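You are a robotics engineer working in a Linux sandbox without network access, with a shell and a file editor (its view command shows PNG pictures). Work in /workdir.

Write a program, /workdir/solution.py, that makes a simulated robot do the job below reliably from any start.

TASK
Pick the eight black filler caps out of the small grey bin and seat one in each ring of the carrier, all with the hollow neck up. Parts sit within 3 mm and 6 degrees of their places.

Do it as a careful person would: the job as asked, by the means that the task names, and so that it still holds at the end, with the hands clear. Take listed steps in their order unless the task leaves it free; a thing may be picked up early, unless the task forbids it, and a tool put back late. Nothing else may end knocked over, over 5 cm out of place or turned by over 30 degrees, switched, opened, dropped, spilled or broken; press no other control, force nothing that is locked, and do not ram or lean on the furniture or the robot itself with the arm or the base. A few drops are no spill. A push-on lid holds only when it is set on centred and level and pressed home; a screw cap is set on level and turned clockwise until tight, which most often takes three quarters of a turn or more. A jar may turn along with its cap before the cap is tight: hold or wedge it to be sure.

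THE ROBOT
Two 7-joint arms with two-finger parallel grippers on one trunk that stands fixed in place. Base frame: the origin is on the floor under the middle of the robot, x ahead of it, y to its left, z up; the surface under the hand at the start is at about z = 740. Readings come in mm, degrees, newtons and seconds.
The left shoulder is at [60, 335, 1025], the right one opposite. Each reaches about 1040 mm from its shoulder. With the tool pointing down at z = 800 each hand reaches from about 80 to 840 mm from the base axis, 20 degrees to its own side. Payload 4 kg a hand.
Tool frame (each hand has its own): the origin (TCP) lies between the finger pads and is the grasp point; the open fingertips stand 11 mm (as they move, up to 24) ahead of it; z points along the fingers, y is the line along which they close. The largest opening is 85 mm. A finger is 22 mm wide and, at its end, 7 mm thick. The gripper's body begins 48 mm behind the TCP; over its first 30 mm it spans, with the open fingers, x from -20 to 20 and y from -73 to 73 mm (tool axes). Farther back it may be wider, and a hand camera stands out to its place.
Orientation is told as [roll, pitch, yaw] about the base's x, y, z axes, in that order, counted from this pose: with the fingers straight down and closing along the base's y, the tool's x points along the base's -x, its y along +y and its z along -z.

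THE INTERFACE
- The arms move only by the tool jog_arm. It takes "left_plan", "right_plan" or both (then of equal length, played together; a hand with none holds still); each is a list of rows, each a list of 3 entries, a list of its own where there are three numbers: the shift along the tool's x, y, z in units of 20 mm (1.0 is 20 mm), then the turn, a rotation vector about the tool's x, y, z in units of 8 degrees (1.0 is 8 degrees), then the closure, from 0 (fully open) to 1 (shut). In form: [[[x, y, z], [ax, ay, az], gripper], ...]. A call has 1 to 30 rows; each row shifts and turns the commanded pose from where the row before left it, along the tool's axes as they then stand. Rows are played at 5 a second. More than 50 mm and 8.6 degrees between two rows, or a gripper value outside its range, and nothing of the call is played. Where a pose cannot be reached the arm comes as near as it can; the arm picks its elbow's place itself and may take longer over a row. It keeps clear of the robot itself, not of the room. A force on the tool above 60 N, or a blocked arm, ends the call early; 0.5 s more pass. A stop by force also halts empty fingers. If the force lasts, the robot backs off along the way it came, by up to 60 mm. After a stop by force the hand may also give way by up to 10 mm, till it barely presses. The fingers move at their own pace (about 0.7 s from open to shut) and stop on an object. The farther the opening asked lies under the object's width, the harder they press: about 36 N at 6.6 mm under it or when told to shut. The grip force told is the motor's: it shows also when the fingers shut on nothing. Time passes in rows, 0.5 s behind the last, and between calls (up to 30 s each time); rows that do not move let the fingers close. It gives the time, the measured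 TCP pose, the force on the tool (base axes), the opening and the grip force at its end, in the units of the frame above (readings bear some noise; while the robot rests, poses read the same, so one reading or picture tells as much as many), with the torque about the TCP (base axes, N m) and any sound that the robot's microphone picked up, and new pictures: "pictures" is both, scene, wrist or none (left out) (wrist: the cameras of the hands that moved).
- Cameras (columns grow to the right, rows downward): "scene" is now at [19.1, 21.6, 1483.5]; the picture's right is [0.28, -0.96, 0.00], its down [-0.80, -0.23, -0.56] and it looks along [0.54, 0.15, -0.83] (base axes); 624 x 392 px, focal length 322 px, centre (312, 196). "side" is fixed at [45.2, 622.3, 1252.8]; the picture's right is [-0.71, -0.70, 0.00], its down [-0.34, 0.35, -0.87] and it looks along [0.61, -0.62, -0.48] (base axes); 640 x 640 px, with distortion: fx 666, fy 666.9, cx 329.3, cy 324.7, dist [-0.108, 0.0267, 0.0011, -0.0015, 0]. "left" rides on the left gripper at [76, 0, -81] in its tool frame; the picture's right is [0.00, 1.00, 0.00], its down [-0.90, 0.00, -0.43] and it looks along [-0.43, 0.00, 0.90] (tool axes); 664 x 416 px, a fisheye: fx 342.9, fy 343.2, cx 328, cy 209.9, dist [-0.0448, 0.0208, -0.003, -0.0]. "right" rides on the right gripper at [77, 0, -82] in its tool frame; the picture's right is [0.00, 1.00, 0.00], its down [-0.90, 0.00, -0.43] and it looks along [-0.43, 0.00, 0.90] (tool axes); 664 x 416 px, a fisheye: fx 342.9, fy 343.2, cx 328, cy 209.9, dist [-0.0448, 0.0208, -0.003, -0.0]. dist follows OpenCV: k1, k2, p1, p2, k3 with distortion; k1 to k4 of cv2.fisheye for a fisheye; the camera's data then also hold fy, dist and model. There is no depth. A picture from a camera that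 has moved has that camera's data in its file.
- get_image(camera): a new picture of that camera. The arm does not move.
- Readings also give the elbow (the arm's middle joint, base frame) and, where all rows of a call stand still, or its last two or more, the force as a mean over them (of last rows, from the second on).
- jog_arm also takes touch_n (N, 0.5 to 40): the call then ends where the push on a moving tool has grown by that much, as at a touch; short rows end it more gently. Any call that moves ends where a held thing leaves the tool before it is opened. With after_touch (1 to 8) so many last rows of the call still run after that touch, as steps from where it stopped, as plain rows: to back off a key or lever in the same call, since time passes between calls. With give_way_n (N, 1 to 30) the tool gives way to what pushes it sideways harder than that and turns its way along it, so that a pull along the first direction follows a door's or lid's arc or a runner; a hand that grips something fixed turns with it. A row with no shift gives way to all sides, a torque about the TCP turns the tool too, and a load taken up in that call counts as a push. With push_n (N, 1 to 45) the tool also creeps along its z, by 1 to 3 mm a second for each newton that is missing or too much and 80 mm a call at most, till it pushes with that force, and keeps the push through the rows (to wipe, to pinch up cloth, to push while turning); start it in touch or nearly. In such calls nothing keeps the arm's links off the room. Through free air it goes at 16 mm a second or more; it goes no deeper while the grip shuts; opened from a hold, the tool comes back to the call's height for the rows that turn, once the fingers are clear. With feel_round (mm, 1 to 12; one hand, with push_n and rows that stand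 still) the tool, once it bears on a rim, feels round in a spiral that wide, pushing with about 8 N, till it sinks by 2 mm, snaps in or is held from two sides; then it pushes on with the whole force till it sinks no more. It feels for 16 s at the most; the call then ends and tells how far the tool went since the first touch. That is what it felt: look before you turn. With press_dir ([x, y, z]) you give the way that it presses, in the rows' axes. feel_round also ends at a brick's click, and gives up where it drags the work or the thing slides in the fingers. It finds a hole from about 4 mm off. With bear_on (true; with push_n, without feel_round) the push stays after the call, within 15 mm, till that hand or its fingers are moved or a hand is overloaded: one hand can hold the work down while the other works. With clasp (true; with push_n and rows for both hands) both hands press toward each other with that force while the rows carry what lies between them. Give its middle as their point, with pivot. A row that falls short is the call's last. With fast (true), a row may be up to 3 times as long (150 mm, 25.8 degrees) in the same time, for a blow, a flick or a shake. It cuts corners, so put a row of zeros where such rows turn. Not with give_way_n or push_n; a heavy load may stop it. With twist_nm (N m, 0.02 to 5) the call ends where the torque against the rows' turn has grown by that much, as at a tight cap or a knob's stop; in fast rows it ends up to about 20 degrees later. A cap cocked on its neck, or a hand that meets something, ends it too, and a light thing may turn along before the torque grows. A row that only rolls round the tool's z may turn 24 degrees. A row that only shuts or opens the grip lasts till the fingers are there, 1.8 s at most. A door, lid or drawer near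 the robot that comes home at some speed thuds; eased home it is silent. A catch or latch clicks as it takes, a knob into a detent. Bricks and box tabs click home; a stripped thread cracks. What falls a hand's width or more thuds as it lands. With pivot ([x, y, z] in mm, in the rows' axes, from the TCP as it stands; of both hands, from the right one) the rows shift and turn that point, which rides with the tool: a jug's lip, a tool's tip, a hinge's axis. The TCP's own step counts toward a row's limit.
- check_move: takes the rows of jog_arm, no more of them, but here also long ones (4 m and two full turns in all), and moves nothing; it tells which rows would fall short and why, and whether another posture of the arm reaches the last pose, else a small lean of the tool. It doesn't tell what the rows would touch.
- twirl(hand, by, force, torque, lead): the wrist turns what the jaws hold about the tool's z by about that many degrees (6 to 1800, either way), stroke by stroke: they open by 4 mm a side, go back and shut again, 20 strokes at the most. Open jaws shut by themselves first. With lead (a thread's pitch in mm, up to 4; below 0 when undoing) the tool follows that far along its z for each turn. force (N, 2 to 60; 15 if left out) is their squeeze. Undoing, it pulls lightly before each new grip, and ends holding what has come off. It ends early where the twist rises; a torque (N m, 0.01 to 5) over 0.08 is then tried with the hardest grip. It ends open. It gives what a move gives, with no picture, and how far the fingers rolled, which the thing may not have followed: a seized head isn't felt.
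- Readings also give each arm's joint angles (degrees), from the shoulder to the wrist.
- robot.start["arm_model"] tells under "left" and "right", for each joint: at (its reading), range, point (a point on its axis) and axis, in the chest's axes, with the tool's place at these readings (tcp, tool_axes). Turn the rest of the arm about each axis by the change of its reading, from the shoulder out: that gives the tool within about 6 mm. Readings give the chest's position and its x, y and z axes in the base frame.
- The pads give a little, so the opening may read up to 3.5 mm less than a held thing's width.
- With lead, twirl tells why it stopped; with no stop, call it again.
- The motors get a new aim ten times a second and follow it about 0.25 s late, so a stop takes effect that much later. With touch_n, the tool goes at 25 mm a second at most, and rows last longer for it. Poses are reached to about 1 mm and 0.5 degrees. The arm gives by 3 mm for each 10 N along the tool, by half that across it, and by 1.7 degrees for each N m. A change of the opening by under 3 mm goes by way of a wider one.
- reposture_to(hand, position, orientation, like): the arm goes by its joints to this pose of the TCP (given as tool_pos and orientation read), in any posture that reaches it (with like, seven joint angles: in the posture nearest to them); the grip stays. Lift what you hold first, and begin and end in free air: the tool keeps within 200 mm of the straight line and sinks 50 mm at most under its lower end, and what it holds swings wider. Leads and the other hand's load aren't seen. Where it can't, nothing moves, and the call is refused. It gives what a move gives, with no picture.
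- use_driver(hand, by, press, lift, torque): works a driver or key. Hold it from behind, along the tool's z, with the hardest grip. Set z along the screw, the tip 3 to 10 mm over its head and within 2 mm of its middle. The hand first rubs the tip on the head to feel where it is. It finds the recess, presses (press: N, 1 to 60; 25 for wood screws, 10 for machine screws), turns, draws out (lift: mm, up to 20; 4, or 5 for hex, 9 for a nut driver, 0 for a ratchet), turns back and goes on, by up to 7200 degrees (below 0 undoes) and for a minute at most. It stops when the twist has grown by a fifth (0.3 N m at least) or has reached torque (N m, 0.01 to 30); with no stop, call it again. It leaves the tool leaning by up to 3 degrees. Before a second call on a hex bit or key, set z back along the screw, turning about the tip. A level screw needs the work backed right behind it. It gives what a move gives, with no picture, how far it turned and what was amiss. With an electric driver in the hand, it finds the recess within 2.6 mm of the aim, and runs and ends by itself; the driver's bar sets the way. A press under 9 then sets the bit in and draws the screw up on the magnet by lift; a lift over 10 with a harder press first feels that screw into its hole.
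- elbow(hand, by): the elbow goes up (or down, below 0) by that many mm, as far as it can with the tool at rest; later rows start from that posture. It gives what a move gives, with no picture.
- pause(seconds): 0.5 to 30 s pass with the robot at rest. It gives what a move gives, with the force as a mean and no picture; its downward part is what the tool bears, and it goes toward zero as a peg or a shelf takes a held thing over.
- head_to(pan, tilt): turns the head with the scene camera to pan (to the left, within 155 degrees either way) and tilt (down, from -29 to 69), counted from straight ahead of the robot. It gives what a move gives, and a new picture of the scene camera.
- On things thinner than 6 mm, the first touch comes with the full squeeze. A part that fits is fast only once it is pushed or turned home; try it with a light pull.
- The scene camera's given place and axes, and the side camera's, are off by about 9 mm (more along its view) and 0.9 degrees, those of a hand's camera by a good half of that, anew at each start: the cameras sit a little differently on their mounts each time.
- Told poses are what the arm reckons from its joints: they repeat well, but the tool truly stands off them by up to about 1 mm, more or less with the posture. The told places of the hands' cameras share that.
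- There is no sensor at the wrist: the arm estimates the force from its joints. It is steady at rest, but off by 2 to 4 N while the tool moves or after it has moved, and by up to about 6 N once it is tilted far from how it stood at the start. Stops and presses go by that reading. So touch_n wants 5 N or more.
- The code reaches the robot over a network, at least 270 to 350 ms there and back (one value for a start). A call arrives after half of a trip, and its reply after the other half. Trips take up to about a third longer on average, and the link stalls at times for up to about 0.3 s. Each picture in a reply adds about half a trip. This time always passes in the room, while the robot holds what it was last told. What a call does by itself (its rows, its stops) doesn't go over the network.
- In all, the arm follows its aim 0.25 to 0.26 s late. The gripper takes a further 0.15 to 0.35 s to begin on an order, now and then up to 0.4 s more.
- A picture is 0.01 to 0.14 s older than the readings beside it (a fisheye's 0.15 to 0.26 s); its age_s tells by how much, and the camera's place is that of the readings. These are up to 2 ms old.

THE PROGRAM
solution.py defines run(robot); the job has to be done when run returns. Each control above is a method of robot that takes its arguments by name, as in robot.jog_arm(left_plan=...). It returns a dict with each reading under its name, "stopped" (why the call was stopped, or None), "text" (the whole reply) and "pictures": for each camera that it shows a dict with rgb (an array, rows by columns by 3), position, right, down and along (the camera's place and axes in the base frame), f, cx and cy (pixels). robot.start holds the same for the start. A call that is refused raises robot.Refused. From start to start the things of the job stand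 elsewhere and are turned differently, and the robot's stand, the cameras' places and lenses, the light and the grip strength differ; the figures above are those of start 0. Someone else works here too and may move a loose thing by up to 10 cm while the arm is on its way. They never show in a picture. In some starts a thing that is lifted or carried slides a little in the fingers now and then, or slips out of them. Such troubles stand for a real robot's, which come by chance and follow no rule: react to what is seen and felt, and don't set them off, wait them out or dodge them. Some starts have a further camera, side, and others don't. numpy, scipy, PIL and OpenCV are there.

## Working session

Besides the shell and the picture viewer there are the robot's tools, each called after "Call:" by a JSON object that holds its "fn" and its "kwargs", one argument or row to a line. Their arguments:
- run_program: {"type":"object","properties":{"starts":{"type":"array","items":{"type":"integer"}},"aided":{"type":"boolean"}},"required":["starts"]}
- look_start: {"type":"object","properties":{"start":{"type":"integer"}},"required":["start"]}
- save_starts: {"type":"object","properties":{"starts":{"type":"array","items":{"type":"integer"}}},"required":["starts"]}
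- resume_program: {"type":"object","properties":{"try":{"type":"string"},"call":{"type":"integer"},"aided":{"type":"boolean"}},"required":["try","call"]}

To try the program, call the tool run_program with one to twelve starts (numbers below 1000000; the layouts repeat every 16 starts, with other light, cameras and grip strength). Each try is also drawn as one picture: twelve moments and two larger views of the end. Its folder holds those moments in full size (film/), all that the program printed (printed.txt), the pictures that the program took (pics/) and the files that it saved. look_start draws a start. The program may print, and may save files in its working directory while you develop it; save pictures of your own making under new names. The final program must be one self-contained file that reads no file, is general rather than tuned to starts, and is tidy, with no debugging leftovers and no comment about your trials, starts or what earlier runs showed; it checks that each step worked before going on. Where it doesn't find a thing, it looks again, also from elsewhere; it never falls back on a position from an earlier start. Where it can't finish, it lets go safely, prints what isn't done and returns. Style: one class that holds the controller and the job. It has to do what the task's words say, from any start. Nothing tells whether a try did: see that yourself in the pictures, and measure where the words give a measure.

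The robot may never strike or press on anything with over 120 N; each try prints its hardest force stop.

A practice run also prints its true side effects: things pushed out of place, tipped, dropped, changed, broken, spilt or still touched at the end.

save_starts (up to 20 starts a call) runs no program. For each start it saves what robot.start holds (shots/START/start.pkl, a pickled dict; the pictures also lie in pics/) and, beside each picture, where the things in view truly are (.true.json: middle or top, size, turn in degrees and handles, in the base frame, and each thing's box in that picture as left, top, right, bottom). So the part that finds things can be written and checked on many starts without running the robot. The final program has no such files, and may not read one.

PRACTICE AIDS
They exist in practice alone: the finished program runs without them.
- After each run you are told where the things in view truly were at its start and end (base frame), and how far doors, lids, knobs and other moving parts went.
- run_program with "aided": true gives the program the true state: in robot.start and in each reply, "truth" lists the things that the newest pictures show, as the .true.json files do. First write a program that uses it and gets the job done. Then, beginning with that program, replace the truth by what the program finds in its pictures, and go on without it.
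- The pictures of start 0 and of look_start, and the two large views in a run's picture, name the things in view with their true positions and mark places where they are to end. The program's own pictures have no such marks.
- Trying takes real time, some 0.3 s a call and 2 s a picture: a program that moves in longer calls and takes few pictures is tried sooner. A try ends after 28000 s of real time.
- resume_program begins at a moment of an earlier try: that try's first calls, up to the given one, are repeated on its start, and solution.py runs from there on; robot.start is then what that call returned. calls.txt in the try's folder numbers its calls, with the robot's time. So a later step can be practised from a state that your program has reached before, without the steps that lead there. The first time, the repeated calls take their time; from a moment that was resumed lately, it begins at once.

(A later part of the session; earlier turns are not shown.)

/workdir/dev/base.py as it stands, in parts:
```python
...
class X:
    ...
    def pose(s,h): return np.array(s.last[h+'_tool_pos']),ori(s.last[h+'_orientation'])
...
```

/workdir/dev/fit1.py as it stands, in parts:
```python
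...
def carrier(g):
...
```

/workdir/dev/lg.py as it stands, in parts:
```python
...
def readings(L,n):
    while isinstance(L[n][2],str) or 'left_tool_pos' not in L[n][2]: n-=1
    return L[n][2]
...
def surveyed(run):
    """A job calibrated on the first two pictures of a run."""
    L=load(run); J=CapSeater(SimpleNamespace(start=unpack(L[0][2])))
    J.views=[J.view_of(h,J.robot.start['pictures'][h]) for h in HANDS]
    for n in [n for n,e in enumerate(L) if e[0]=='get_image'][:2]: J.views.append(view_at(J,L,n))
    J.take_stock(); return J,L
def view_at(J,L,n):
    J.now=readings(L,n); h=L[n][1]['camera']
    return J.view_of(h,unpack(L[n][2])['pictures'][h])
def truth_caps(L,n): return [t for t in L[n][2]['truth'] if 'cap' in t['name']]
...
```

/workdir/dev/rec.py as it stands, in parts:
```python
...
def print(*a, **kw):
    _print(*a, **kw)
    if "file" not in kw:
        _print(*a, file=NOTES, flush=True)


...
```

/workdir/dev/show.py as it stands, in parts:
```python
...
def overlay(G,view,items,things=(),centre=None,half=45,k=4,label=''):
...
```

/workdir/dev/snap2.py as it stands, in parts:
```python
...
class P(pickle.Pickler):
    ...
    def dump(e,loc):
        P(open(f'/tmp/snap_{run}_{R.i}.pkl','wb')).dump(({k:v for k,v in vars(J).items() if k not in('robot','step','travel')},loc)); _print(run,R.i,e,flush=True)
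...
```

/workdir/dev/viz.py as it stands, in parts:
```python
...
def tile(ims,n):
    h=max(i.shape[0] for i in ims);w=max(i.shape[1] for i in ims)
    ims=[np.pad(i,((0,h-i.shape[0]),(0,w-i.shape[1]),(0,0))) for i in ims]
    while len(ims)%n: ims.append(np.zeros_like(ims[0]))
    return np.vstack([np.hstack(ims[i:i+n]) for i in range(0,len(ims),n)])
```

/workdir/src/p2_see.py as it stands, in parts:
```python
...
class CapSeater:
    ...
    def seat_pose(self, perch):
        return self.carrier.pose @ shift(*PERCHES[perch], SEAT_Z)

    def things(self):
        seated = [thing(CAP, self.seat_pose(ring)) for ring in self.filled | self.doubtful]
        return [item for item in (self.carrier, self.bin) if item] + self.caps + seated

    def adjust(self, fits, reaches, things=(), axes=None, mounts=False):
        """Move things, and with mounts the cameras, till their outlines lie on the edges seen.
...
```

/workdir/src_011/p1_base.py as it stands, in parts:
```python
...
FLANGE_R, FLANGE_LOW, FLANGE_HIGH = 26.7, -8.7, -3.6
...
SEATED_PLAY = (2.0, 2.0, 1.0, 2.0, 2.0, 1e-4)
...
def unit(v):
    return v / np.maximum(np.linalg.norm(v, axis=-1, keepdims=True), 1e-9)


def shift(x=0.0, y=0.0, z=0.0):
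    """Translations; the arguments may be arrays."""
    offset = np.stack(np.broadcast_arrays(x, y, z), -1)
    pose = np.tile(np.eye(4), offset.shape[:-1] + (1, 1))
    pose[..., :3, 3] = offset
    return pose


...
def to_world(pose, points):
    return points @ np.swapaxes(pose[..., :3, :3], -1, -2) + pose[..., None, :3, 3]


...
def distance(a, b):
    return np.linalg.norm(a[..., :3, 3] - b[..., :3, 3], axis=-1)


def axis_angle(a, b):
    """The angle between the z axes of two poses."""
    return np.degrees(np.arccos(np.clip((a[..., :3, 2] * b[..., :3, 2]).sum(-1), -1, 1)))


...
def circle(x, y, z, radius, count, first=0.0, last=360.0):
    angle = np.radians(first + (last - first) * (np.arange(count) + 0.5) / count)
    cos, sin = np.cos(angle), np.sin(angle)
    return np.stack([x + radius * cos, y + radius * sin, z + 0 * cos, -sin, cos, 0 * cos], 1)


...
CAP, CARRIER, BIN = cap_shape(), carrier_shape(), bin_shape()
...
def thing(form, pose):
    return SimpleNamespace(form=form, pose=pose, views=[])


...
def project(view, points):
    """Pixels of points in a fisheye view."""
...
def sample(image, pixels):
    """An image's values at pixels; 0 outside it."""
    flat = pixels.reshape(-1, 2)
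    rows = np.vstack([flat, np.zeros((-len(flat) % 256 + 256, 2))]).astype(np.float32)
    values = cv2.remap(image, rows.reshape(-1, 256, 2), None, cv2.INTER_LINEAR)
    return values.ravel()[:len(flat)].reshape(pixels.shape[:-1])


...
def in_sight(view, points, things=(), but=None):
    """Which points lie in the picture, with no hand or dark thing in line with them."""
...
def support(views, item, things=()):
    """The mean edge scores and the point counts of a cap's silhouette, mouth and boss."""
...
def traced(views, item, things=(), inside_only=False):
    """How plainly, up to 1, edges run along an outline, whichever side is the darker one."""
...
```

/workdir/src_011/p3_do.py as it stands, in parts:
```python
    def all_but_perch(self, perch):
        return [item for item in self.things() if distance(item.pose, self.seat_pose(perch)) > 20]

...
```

```bash
cd /workdir && cat dev/show.py dev/viz.py dev/t_ring3.py dev/snap2.py; cut -c1-200 runs/014_start136/notes.txt | grep -v "^\[.*  hold\|  look_at\|plan \|grasp\|release" | head -90
```

```text
import cv2,numpy as np
from viz import tile
def overlay(G,view,items,things=(),centre=None,half=45,k=4,label=''):
    im=cv2.cvtColor((255*(np.clip(view.grey,0,255)/255)**.55).astype(np.uint8),cv2.COLOR_GRAY2BGR)
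    if centre is None: x0=y0=0; im=cv2.resize(im,None,fx=k,fy=k,interpolation=cv2.INTER_CUBIC)
    else:
        c=G['project'](view,np.array(centre,float)[None])[0]; x0,y0=int(c[0]-half),int(c[1]-half)
        im=cv2.warpAffine(im,np.array([[k,0,-k*x0+(k-1)/2],[0,k,-k*y0+(k-1)/2]],float),(int(2*half*k),int(2*half*k)),flags=cv2.INTER_CUBIC)
    for it,col in items:
        P=G['visible_outline'](view,it,things).points
        for p in G['project'](view,P):
            cv2.circle(im,(int(round((p[0]-x0)*k+(k-1)/2)),int(round((p[1]-y0)*k+(k-1)/2))),1,col,-1)
    cv2.putText(im,label,(3,14),0,.5,(0,255,255),1)
    return im
import cv2,numpy as np,pickle
def gam(im,g=0.55): return (255*(im/255.)**g).astype(np.uint8)
def crop(im,x0,y0,x1,y1,k,g=0.55):
    return cv2.resize(gam(im[y0:y1,x0:x1],g),None,fx=k,fy=k,interpolation=cv2.INTER_CUBIC)
def tile(ims,n):
    h=max(i.shape[0] for i in ims);w=max(i.shape[1] for i in ims)
    ims=[np.pad(i,((0,h-i.shape[0]),(0,w-i.shape[1]),(0,0))) for i in ims]
    while len(ims)%n: ims.append(np.zeros_like(ims[0]))
    return np.vstack([np.hstack(ims[i:i+n]) for i in range(0,len(ims),n)])
exec(open('/workdir/dev/lg.py').read())
def cases():
    J,L=surveyed('010_start32')
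    for f in ('/tmp/rings_a.pkl','/tmp/rings_b.pkl'):
        for o in U(open(f,'rb')).load():
            o=SimpleNamespace(**o); o.view.grey=o.view.grey.astype(np.float32)
            J.carrier.pose,J.bin.pose,J.filled,J.caps,J.doubtful,J.table_z=o.carrier,o.bin,o.filled,[],set(),o.table
            yield J,o
if __name__=='__main__':
    rows=[]
    for J,o in cases():
        v=o.view; seat,others=J.seat_pose(o.ring),J.all_but_perch(o.ring)
        cap=thing(CAP,seat); J.adjust([(cap,[v],SEATED_PLAY)],(4,3,2,2),others); f=support([v],cap,others)
        e=visible_outline(v,cap,others); lip=selected(e,e.inside&(e.trust<1)); boss=selected(e,e.inside&(e.trust==1))
        def tr(edges):
            along = unit(np.cross(edges.normals, edges.points - v.pose[:3, 3]))
            sl = np.array([grain(v, edges.points + a * edges.normals, edges.normals, along) for a in (-1.2, 0, 1.2)])
            return (sl.real.sum(0) / (np.abs(sl).sum(0) + 0.02)).sum()/max(len(edges.points),1)
        good=o.tilt>=176 and np.linalg.norm(o.off)<4.5
        rows.append((good,o.run,o.n,o.tilt,o.off,distance(cap.pose,seat),f.mouth,f.mouth_count,edge_score(v,lip,1.2).sum()/max(len(lip.points),1),edge_score(v,boss,1.2).sum()/max(len(boss.points),1),tr(lip),tr(boss),J.cap_seated(o.ring,v)))
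    fmt=lambda r:'%s #%d t%d %s d%.1f mouth %.2f(%d) lip %.2f boss %.2f | tr lip %.2f boss %.2f %s'%r[1:]
    g=[r for r in rows if r[0]]; b=[r for r in rows if not r[0]]
    print(len(g),len(b))
    for k in (6,8,10): print('good, lowest',k); [print('  ',fmt(r)) for r in sorted(g,key=lambda r:r[k])[:9]]
    print('bad, highest'); [print('  ',fmt(r)) for r in sorted(b,key=lambda r:-r[6])[:10]]
    print('bad, highest'); [print('  ',fmt(r)) for r in sorted(b,key=lambda r:-r[10])[:6]]
# replay a run with its own Dev class (solution copy) and pickle the job's state at each trouble
import sys,os,io
D=sys.argv[1]
exec(open('/workdir/dev/lg.py').read().replace("/workdir/src/",f"/workdir/{D}/"))
os.makedirs('/tmp/w',exist_ok=True); os.chdir('/tmp/w')
rec=open('/workdir/dev/rec.py').read()
import re
rec=re.sub(r'STRESS = \d+',f'STRESS = {sys.argv[2]}',rec).replace('open("notes.txt", "w")','io.StringIO()')
exec(rec)
class P(pickle.Pickler):
    def persistent_id(s,o):
        for k in ('CAP','CARRIER','BIN','NECK','FLANGE','RIB','LIP'):
            if k in G and o is G[k]: return k
for run in sys.argv[3:]:
    L=load(run); R=Replay(L,9999); rr=Recorder(R); rr.pack=lambda r:None; J=Dev(rr); step=J.step; travel=J.travel
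    def dump(e,loc):
        P(open(f'/tmp/snap_{run}_{R.i}.pkl','wb')).dump(({k:v for k,v in vars(J).items() if k not in('robot','step','travel')},loc)); _print(run,R.i,e,flush=True)
    def wtravel(hand,goal):
        try: travel(hand,goal)
        except RuntimeError as e:
            dump(e,dict(hand=hand,goal=goal)); e.done=True; raise
    def wrapped():
        try: step()
        except (RuntimeError,R.Refused) as e:
            if not hasattr(e,'done'): dump(e,{})
            raise
    J.step=wrapped; J.travel=wtravel
    try: J.work()
    except Stop as e: _print('stop',e)
[23s #7] survey: filled [] doubtful [] table 739.2 carrier [578.7 264.7 739.4] bin [ 671.5 -159.7  739.2] caps [(670, -109, 761, 18), (587, -71, 761, 18), (677, -207, 761, 18), (582, -249, 761, 18), (
[58s #18] seat left
[74s #29]   ring 0 seated err [-0.5 -0.5 -0.6] tilt 180/180
[99s #40] seat right
[111s #44] DROP at [496.3 344.2 864.5] 38.2
Looking again: a cap slipped out of the right hand.
[134s #53] survey: filled [0] doubtful [3, 9, 10] table 740.2 carrier [578.7 265.  740.2] bin [ 671.1 -159.6  740.2] caps [(587, -71, 761, 18), (677, -207, 761, 18), (755, -158, 761, 18), (756, -247, 
[134s #53] INSPECT 9
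[144s #58] INSPECT 10
[149s #62] INSPECT 3
[153s #66]   RING 3 amiss err [-4.  -6.7  4.9] tilt 180/133
[162s #70]   RING 3 amiss err [-3.4 -6.8  4.9] tilt 180/133
[174s #74]   RING 3 amiss err [-4.  -5.9  4.5] tilt 180/133
[174s #74]   on_ring err [ 0.6 -0.5  0.7] tilt 130/133
[195s #79] put_down left
[201s #83]   HOLD 99.0 [ 0.1 -0.   0.1] -0.0 traced [0.68] err [ 1.7 -0.3  1.2] tilt 162/162
   #84 jog_arm stopped in row 26 (left hand): the force on the tool changed by as much as was asked; the 
[233s #98] seat left
[240s #102] DROP at [668.7 303.6 861.9] 38.2
Looking again: a cap slipped out of the left hand.
   #103 jog_arm stopped in row 2 (left hand): the held thing left the tool; the commanded pose is now the 
[252s #110] survey: filled [0] doubtful [6, 7, 10] table 740.5 carrier [578.8 265.2 740.5] bin [ 670.7 -159.4  740.5] caps [(587, -71, 761, 18), (677, -207, 761, 18), (755, -158, 761, 18), (756, -247,
[252s #110] INSPECT 10
[264s #115] INSPECT 6
[268s #119] INSPECT 7
[300s #135] seat right
   #136 REFUSED reposture_to it found no way there; nothing moved
[322s #147]   ring 3 seated err [ 0.2  0.9 -0.6] tilt 180/180
[358s #160] seat left
[366s #164] DROP at [615.3 304.  869.2] 38.2
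Looking again: a cap slipped out of the left hand.
[380s #171] survey: filled [0, 3] doubtful [1, 6, 7, 10] table 740.3 carrier [578.9 265.1 740.3] bin [ 671.1 -159.7  740.3] caps [(677, -207, 761, 18), (756, -247, 761, 179), (759, -70, 761, 179), (56
[380s #171] INSPECT 1
[391s #176]   RING 1 amiss err [ 11.5   4.  -10.9] tilt 180/147
[400s #180]   RING 1 amiss err [ 10.8   4.5 -11.1] tilt 180/147
[413s #184]   RING 1 amiss err [ 11.9   4.1 -11.3] tilt 180/147
[413s #184]   on_ring err [0.5 0.1 0.1] tilt 150/147
[434s #189] seat left
[452s #200]   ring 1 seated err [-0.9 -1.1 -0.4] tilt 180/180
[452s #200] INSPECT 10
[457s #204] INSPECT 6
[462s #208] INSPECT 7
[492s #223] seat right
[510s #234]   ring 2 seated err [-0.4  0.6 -0.3] tilt 180/180
[532s #244] turn_over right
[565s #257] seat left
[586s #270]   ring 4 seated err [ 0.   0.2 -0.8] tilt 180/180
[613s #281] turn_over right
[646s #294] seat left
[667s #307]   ring 5 seated err [ 0.7  0.4 -0.7] tilt 180/180
[690s #318] turn_over right
[722s #331] seat left
[744s #343]   ring 6 seated err [-0.2 -0.2 -0.8] tilt 180/180
Looking again: no loose cap is found within reach.
[874s #375] survey: filled [0, 1, 2, 3, 5, 6] doubtful [4] table 739.7 carrier [578.6 264.8 739.7] bin [ 671.4 -159.4  739.7] caps [(773, 497, 757, 18)]
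[874s #375] INSPECT 4
[908s #380]   ring 4 seated err [ 0.2  0.  -0.6] tilt 180/180
[927s #390] seat left
   #391 reposture_to heard: thud | stopped (left hand): the held thing left the tool; the commanded pose is now
Looking again: a cap slipped out of the left hand.
[1062s #423] survey: filled [0, 1, 2, 3, 5] doubtful [4, 6] table 739.5 carrier [578.7 264.7 739.5] bin [ 671.2 -159.5  739.5] caps [(582, 436, 763, 112)]
[1062s #423] INSPECT 4
[1101s #428]   ring 4 seated err [ 0.2  0.2 -0.9] tilt 180/180
[1101s #428] INSPECT 6
[1107s #432]   ring 6 seated err [ 0.7 -0.6 -0.5] tilt 180/180
[1127s #442] turn_over left
[1162s #457] seat right
[1182s #469]   ring 7 seated err [-1.1 -0.6 -0.5] tilt 180/180
[1200s #477] survey: filled [0, 1, 2, 3, 5, 6, 7] doubtful [10] table 740.1 carrier [578.6 264.9 740.1] bin [ 671.1 -159.6  740.1] caps []
[1200s #477] INSPECT 10
Looking again: no loose cap is found within reach.
[1339s #514] survey: filled [0, 1, 2, 3, 5, 6, 7] doubtful [4] table 739.8 carrier [578.8 264.8 739.8] bin [ 671.2 -159.4  739.8] caps []
[1339s #514] INSPECT 4
[1377s #519]   ring 4 seated err [ 0.2  0.2 -0.5] tilt 180/180
[1391s #525] survey: filled [0, 1, 2, 3, 5, 6, 7] doubtful [9, 10] table 739.7 carrier [578.7 264.9 739.7] bin [ 671.  -159.9  739.7] caps []
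[1391s #525] INSPECT 9
[1402s #530] INSPECT 10
Looking again: no loose cap is found within reach.
[1544s #566] survey: filled [0, 1, 2, 3, 5, 6, 7] doubtful [4] table 739.3 carrier [578.6 264.9 739.3] bin [ 671.2 -159.4  739.3] caps []
[1544s #566] INSPECT 4
[1585s #571]   ring 4 seated err [ 0.2  0.3 -0.9] tilt 180/180
[1599s #577] survey: filled [0, 1, 2, 3, 5, 6, 7] doubtful [9, 10] table 739.7 carrier [578.5 265.  739.7] bin [ 670.6 -159.9  739.7] caps []
[1599s #577] INSPECT 9
[1610s #582] INSPECT 10
Looking again: no loose cap is found within reach.
[1753s #618] survey: filled [0, 1, 2, 3, 5, 6, 7] doubtful [4] table 739.4 carrier [578.7 265.  739.4] bin [ 671.2 -159.6  739.4] caps []
[1753s #618] INSPECT 4
[1795s #623]   ring 4 seated err [ 0.4  0.  -0.9] tilt 180/180
[1809s #629] survey: filled [0, 1, 2, 3, 5, 6, 7] doubtful [9, 10] table 740.3 carrier [578.6 265.2 740.3] bin [ 671.  -159.1  740.3] caps []
[1809s #629] INSPECT 9
```

```bash
cd /workdir && cat > dev/t_x.py <<'E'
exec(open('/workdir/dev/lg.py').read())
J,L=surveyed('014_start136')
ims=[]
for n in range(470,478):
    if L[n][0]=='get_image':
        v=view_at(J,L,n); print(n,v.hand,np.percentile(v.grey,80))
        J.filled=set(range(8))
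        for ring in (4,5):
            seat,others=J.seat_pose(ring),J.all_but_perch(ring)
            points = to_world(seat, np.vstack([circle(0, 0, FLANGE_HIGH, r, 12) for r in (5, 12)])[:, :3])
            print(ring,distance(v.pose,seat),sample(v.grey, project(v, points[in_sight(v, points, others)])))
            ims.append(show.overlay(G,v,[],centre=seat[:3,3],half=45,k=4,label=f'{n} ring {ring}'))
J,L=surveyed('014_start144')
J.carrier.pose=shift(3.9,4.8)@J.carrier.pose
for n in (262,266):
    v=view_at(J,L,n); J.filled={0,1,2}
    J.adjust([(J.carrier,[v],(5,5,.2,.02,.02,3))],(8,6,4,3,2,2),J.things())
    seat,others=J.seat_pose(3),J.all_but_perch(3)
    cap=thing(CAP,seat); J.adjust([(cap,[v],SEATED_PLAY)],(4,3,2,2),others)
    print(support([v],cap,others),distance(cap.pose,seat),axis_angle(cap.pose,seat))
    ims.append(show.overlay(G,v,[(cap,(0,255,0))],others,centre=seat[:3,3],half=90,k=2,label=f'{n}'))
    ims.append(show.overlay(G,v,[],others,centre=seat[:3,3],half=90,k=2,label=f'{n}'))
cv2.imwrite('v/a.png',tile(ims,4))
E
python3 dev/t_x.py
```

```text
474 left 178.06635
4 331.1039000430137 [ 87.1 110.4 120.5 100.1  80.1  85.  105.5 107.7 104.   79.9  73.8  73.9 129.2 130.9 119.7 109.3 101.4  93.6  91.1  96.6 101.6 104.4 110.3 120.2]
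5 332.89745714972827 [ 4.2  5.3  6.6  5.9  9.1  5.5  6.7  6.9  9.4 19.9 23.8 10.2  3.5 11.4 27.7 31.6 23.7 10.1  2.7  2.9  3.   1.2  2.   2.8]
477 right 151.86687
4 483.9527161537183 [19.2 19.3 20.2 16.2 17.1 17.7 21.  29.9 43.1 51.2 44.5 26.7 48.5 21.8  9.2  7.   6.8 10.9 13.3 47.7]
5 503.3164845143376 [19.8 18.4 16.5 15.1 16.1 16.2 15.7 18.7 25.5 30.5 33.3 25.9 31.3 20.6  8.9  5.8  5.7  6.7 11.7 15.8]
(array([0. , 0.4, 0.7]), array([ 0., 32., 26.])) 1.684109322781643 0.41717262888742124
(array([0. , 0.7, 0.7]), array([ 0., 32., 26.])) 1.0424228518732066 0.12774636294075442
```

View /workdir/v/a.png

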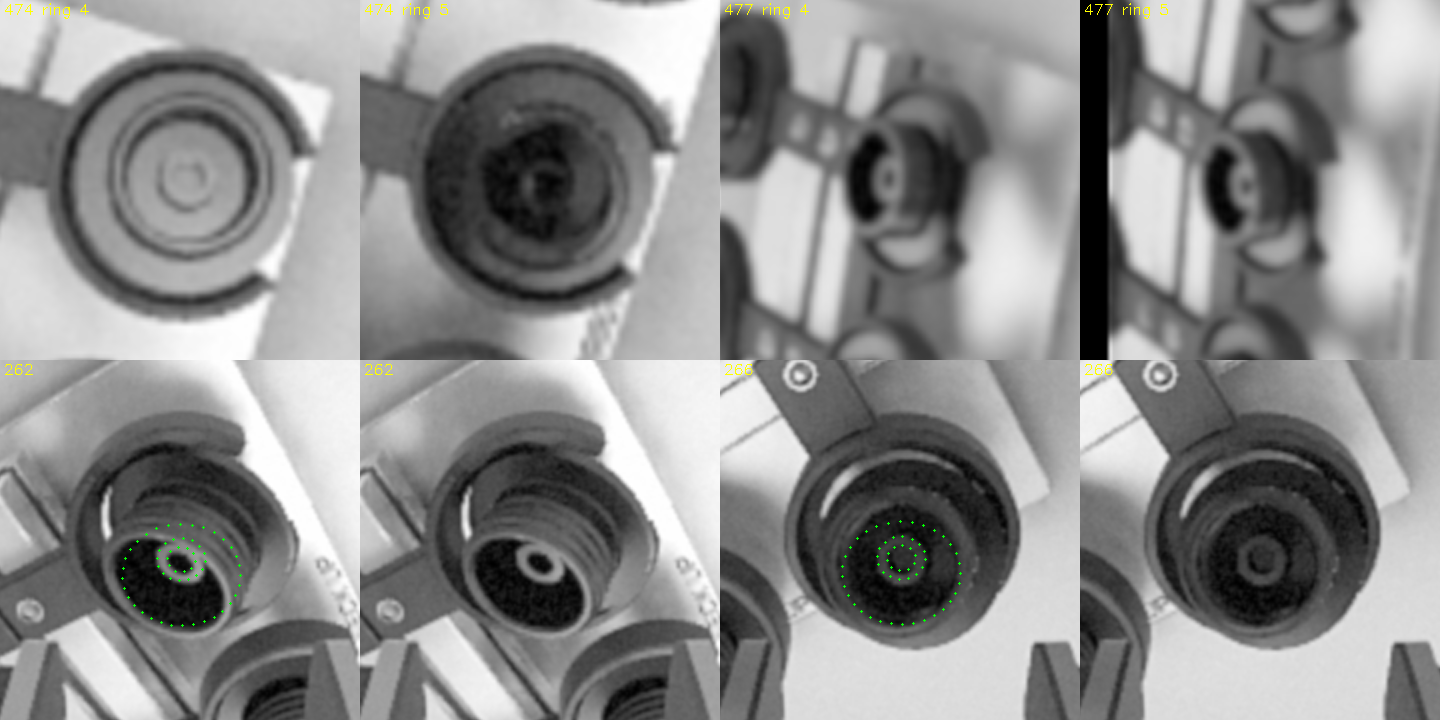

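```bash
cd /workdir && ls /tmp/*.pkl | head -30; ls runs | tr '\n' ' '; cat dev/lifts.py; cat > dev/t_empty.py <<'E'
exec(open('/workdir/dev/lg.py').read())
import os
rows=[]
for run in sys.argv[1:]:
    J,L=surveyed(run); c0=[t for t in L[0][2]['truth'] if 'carrier' in t['name']][0]
    for n,e in enumerate(L):
        if e[0]!='get_image': continue
        h=e[1]['camera']
        if readings(L,n)[h+'_tool_pos'][2]<990: continue
        c=[t for t in e[2]['truth'] if 'carrier' in t['name']]
        if not c or np.linalg.norm(np.array(c[0]['centre'])-c0['centre'])>1.5: continue
        v=view_at(J,L,n); caps=truth_caps(L,n); P=np.array([t['centre'] for t in caps]).reshape(-1,3)
        d=[np.linalg.norm(P-J.seat_pose(r)[:3,3],axis=1) for r in range(11)]
        J.caps=[]; J.doubtful=set(); J.filled={r for r in range(8) if len(P) and d[r].min()<5}
        for r in range(11):
            seat,others=J.seat_pose(r),J.all_but_perch(r)
            if distance(v.pose,seat)>520: continue
            points = to_world(seat, np.vstack([circle(0, 0, FLANGE_HIGH, q, 12) for q in (5, 12)])[:, :3])
            lv=sample(v.grey, project(v, points[in_sight(v, points, others)]))/np.percentile(v.grey,80)
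            state='empty' if not len(P) or d[r].min()>35 else 'seated' if d[r].min()<4 and caps[d[r].argmin()]['tilt']>175 else 'askew'
            eye=unit(v.pose[:3,3]-seat[:3,3])
            rows.append((run,n,r,state,len(lv),np.mean(lv>0.3) if len(lv) else 0,np.median(lv) if len(lv) else 0,traced([v],thing(CAP,seat),others,inside_only=True),np.degrees(np.arccos(eye[2]))))
pickle.dump(rows,open(f'/tmp/empty_{sys.argv[1]}.pkl','wb'))
E
(python3 dev/t_empty.py $(ls runs | grep ^009) & python3 dev/t_empty.py $(ls runs | grep '^01[04]'); wait)
```

```text
/tmp/rings_a.pkl
/tmp/rings_b.pkl
/tmp/rows.pkl
/tmp/snap_009_start16_175.pkl
/tmp/snap_009_start16_197.pkl
/tmp/snap_009_start16_228.pkl
/tmp/snap_009_start16_249.pkl
/tmp/snap_009_start16_270.pkl
/tmp/snap_009_start18_19.pkl
/tmp/snap_009_start18_234.pkl
/tmp/snap_009_start18_277.pkl
/tmp/snap_009_start18_292.pkl
/tmp/snap_009_start18_307.pkl
/tmp/snap_009_start25_206.pkl
/tmp/snap_009_start27_175.pkl
/tmp/snap_009_start27_226.pkl
/tmp/snap_009_start27_257.pkl
/tmp/snap_009_start27_287.pkl
/tmp/snap_009_start27_317.pkl
/tmp/snap_010_start32_132.pkl
/tmp/snap_010_start32_168.pkl
/tmp/snap_010_start32_204.pkl
/tmp/snap_010_start32_240.pkl
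/tmp/snap_010_start32_276.pkl
/tmp/snap_010_start32_312.pkl
/tmp/snap_010_start32_348.pkl
/tmp/snap_010_start32_384.pkl
/tmp/snap_010_start32_420.pkl
/tmp/snap_010_start32_456.pkl
/tmp/snap_010_start32_492.pkl
002_start0 003_start0 004_start0 005_start0 006_start1 006_start12 006_start13 006_start14 006_start15 006_start19 006_start2 006_start26 006_start5 006_start6 006_start7 006_start9 007_start0 007_start1 007_start6 007_start9 008_start0 008_start1 008_start6 008_start9 009_start16 009_start18 009_start20 009_start21 009_start22 009_start23 009_start24 009_start25 009_start27 009_start28 009_start29 009_start35 010_start32 010_start33 010_start40 010_start42 010_start43 010_start45 010_start46 010_start47 014_start116 014_start120 014_start123 014_start136 014_start144 014_start149 014_start154 014_start43 exec(open('/workdir/dev/lg.py').read())
import re
ims=[]
for run in sys.argv[1:]:
    J,L=surveyed(run); notes=open(f'runs/{run}/notes.txt').read(); seen=set()
    for blk in notes.split('INSPECT')[1:]:
        m=re.search(r'#(\d+)\]\s+on_ring (.*)\n.*plan (.*)',blk)
        if not m: continue
        ring=int(blk.split()[0]); n=int(m[1]); ns=[k for k in range(n-12,n+1) if L[k][0]=='get_image'][-3:]
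        car=[t for k in ns for t in L[k][2]['truth'] if 'carrier' in t['name']][0]
        if np.linalg.norm(car['centre'][:2]-J.carrier.pose[:2,3])>20: continue
        s=J.seat_pose(ring); t=min([t for k in ns for t in truth_caps(L,k)],key=lambda t:np.linalg.norm(t['centre']-s[:3,3]))
        if (ring,t['tilt']//3,m[3]=='none') in seen: continue
        seen.add((ring,t['tilt']//3,m[3]=='none'))
        g=re.search(r'#(\d+)\]\s+grasp (\w+) (\S+)',blk) if m[3]!='none' else None
        off=to_local(s,np.array(t['centre'],float))*(1,np.sign(PERCHES[ring,1]) or 1,1)
        print(len(ims)//3,run[9:],n,'ring',ring,'t',t['tilt'],off,'|',m[2],'|',m[3][:34],end=' ')
        if g:
            k=int(g[1]); h=g[2]; r0,r1=readings(L,k),readings(L,k+1)
            print('w',g[3],'->',r1[h+'_gripper_width'],'F',r0[h+'_force'],r1[h+'_force'],'dz %.0f'%(r1[h+'_tool_pos'][2]-r0[h+'_tool_pos'][2]),end='')
        print()
        ims+=[show.overlay(G,view_at(J,L,k),[],centre=s[:3,3],half=60,k=1.2,label=f"{len(ims)//3}: {run[9:]} t{t['tilt']}") for k in ns]
cv2.imwrite('v/a.png',tile(ims,9))
```

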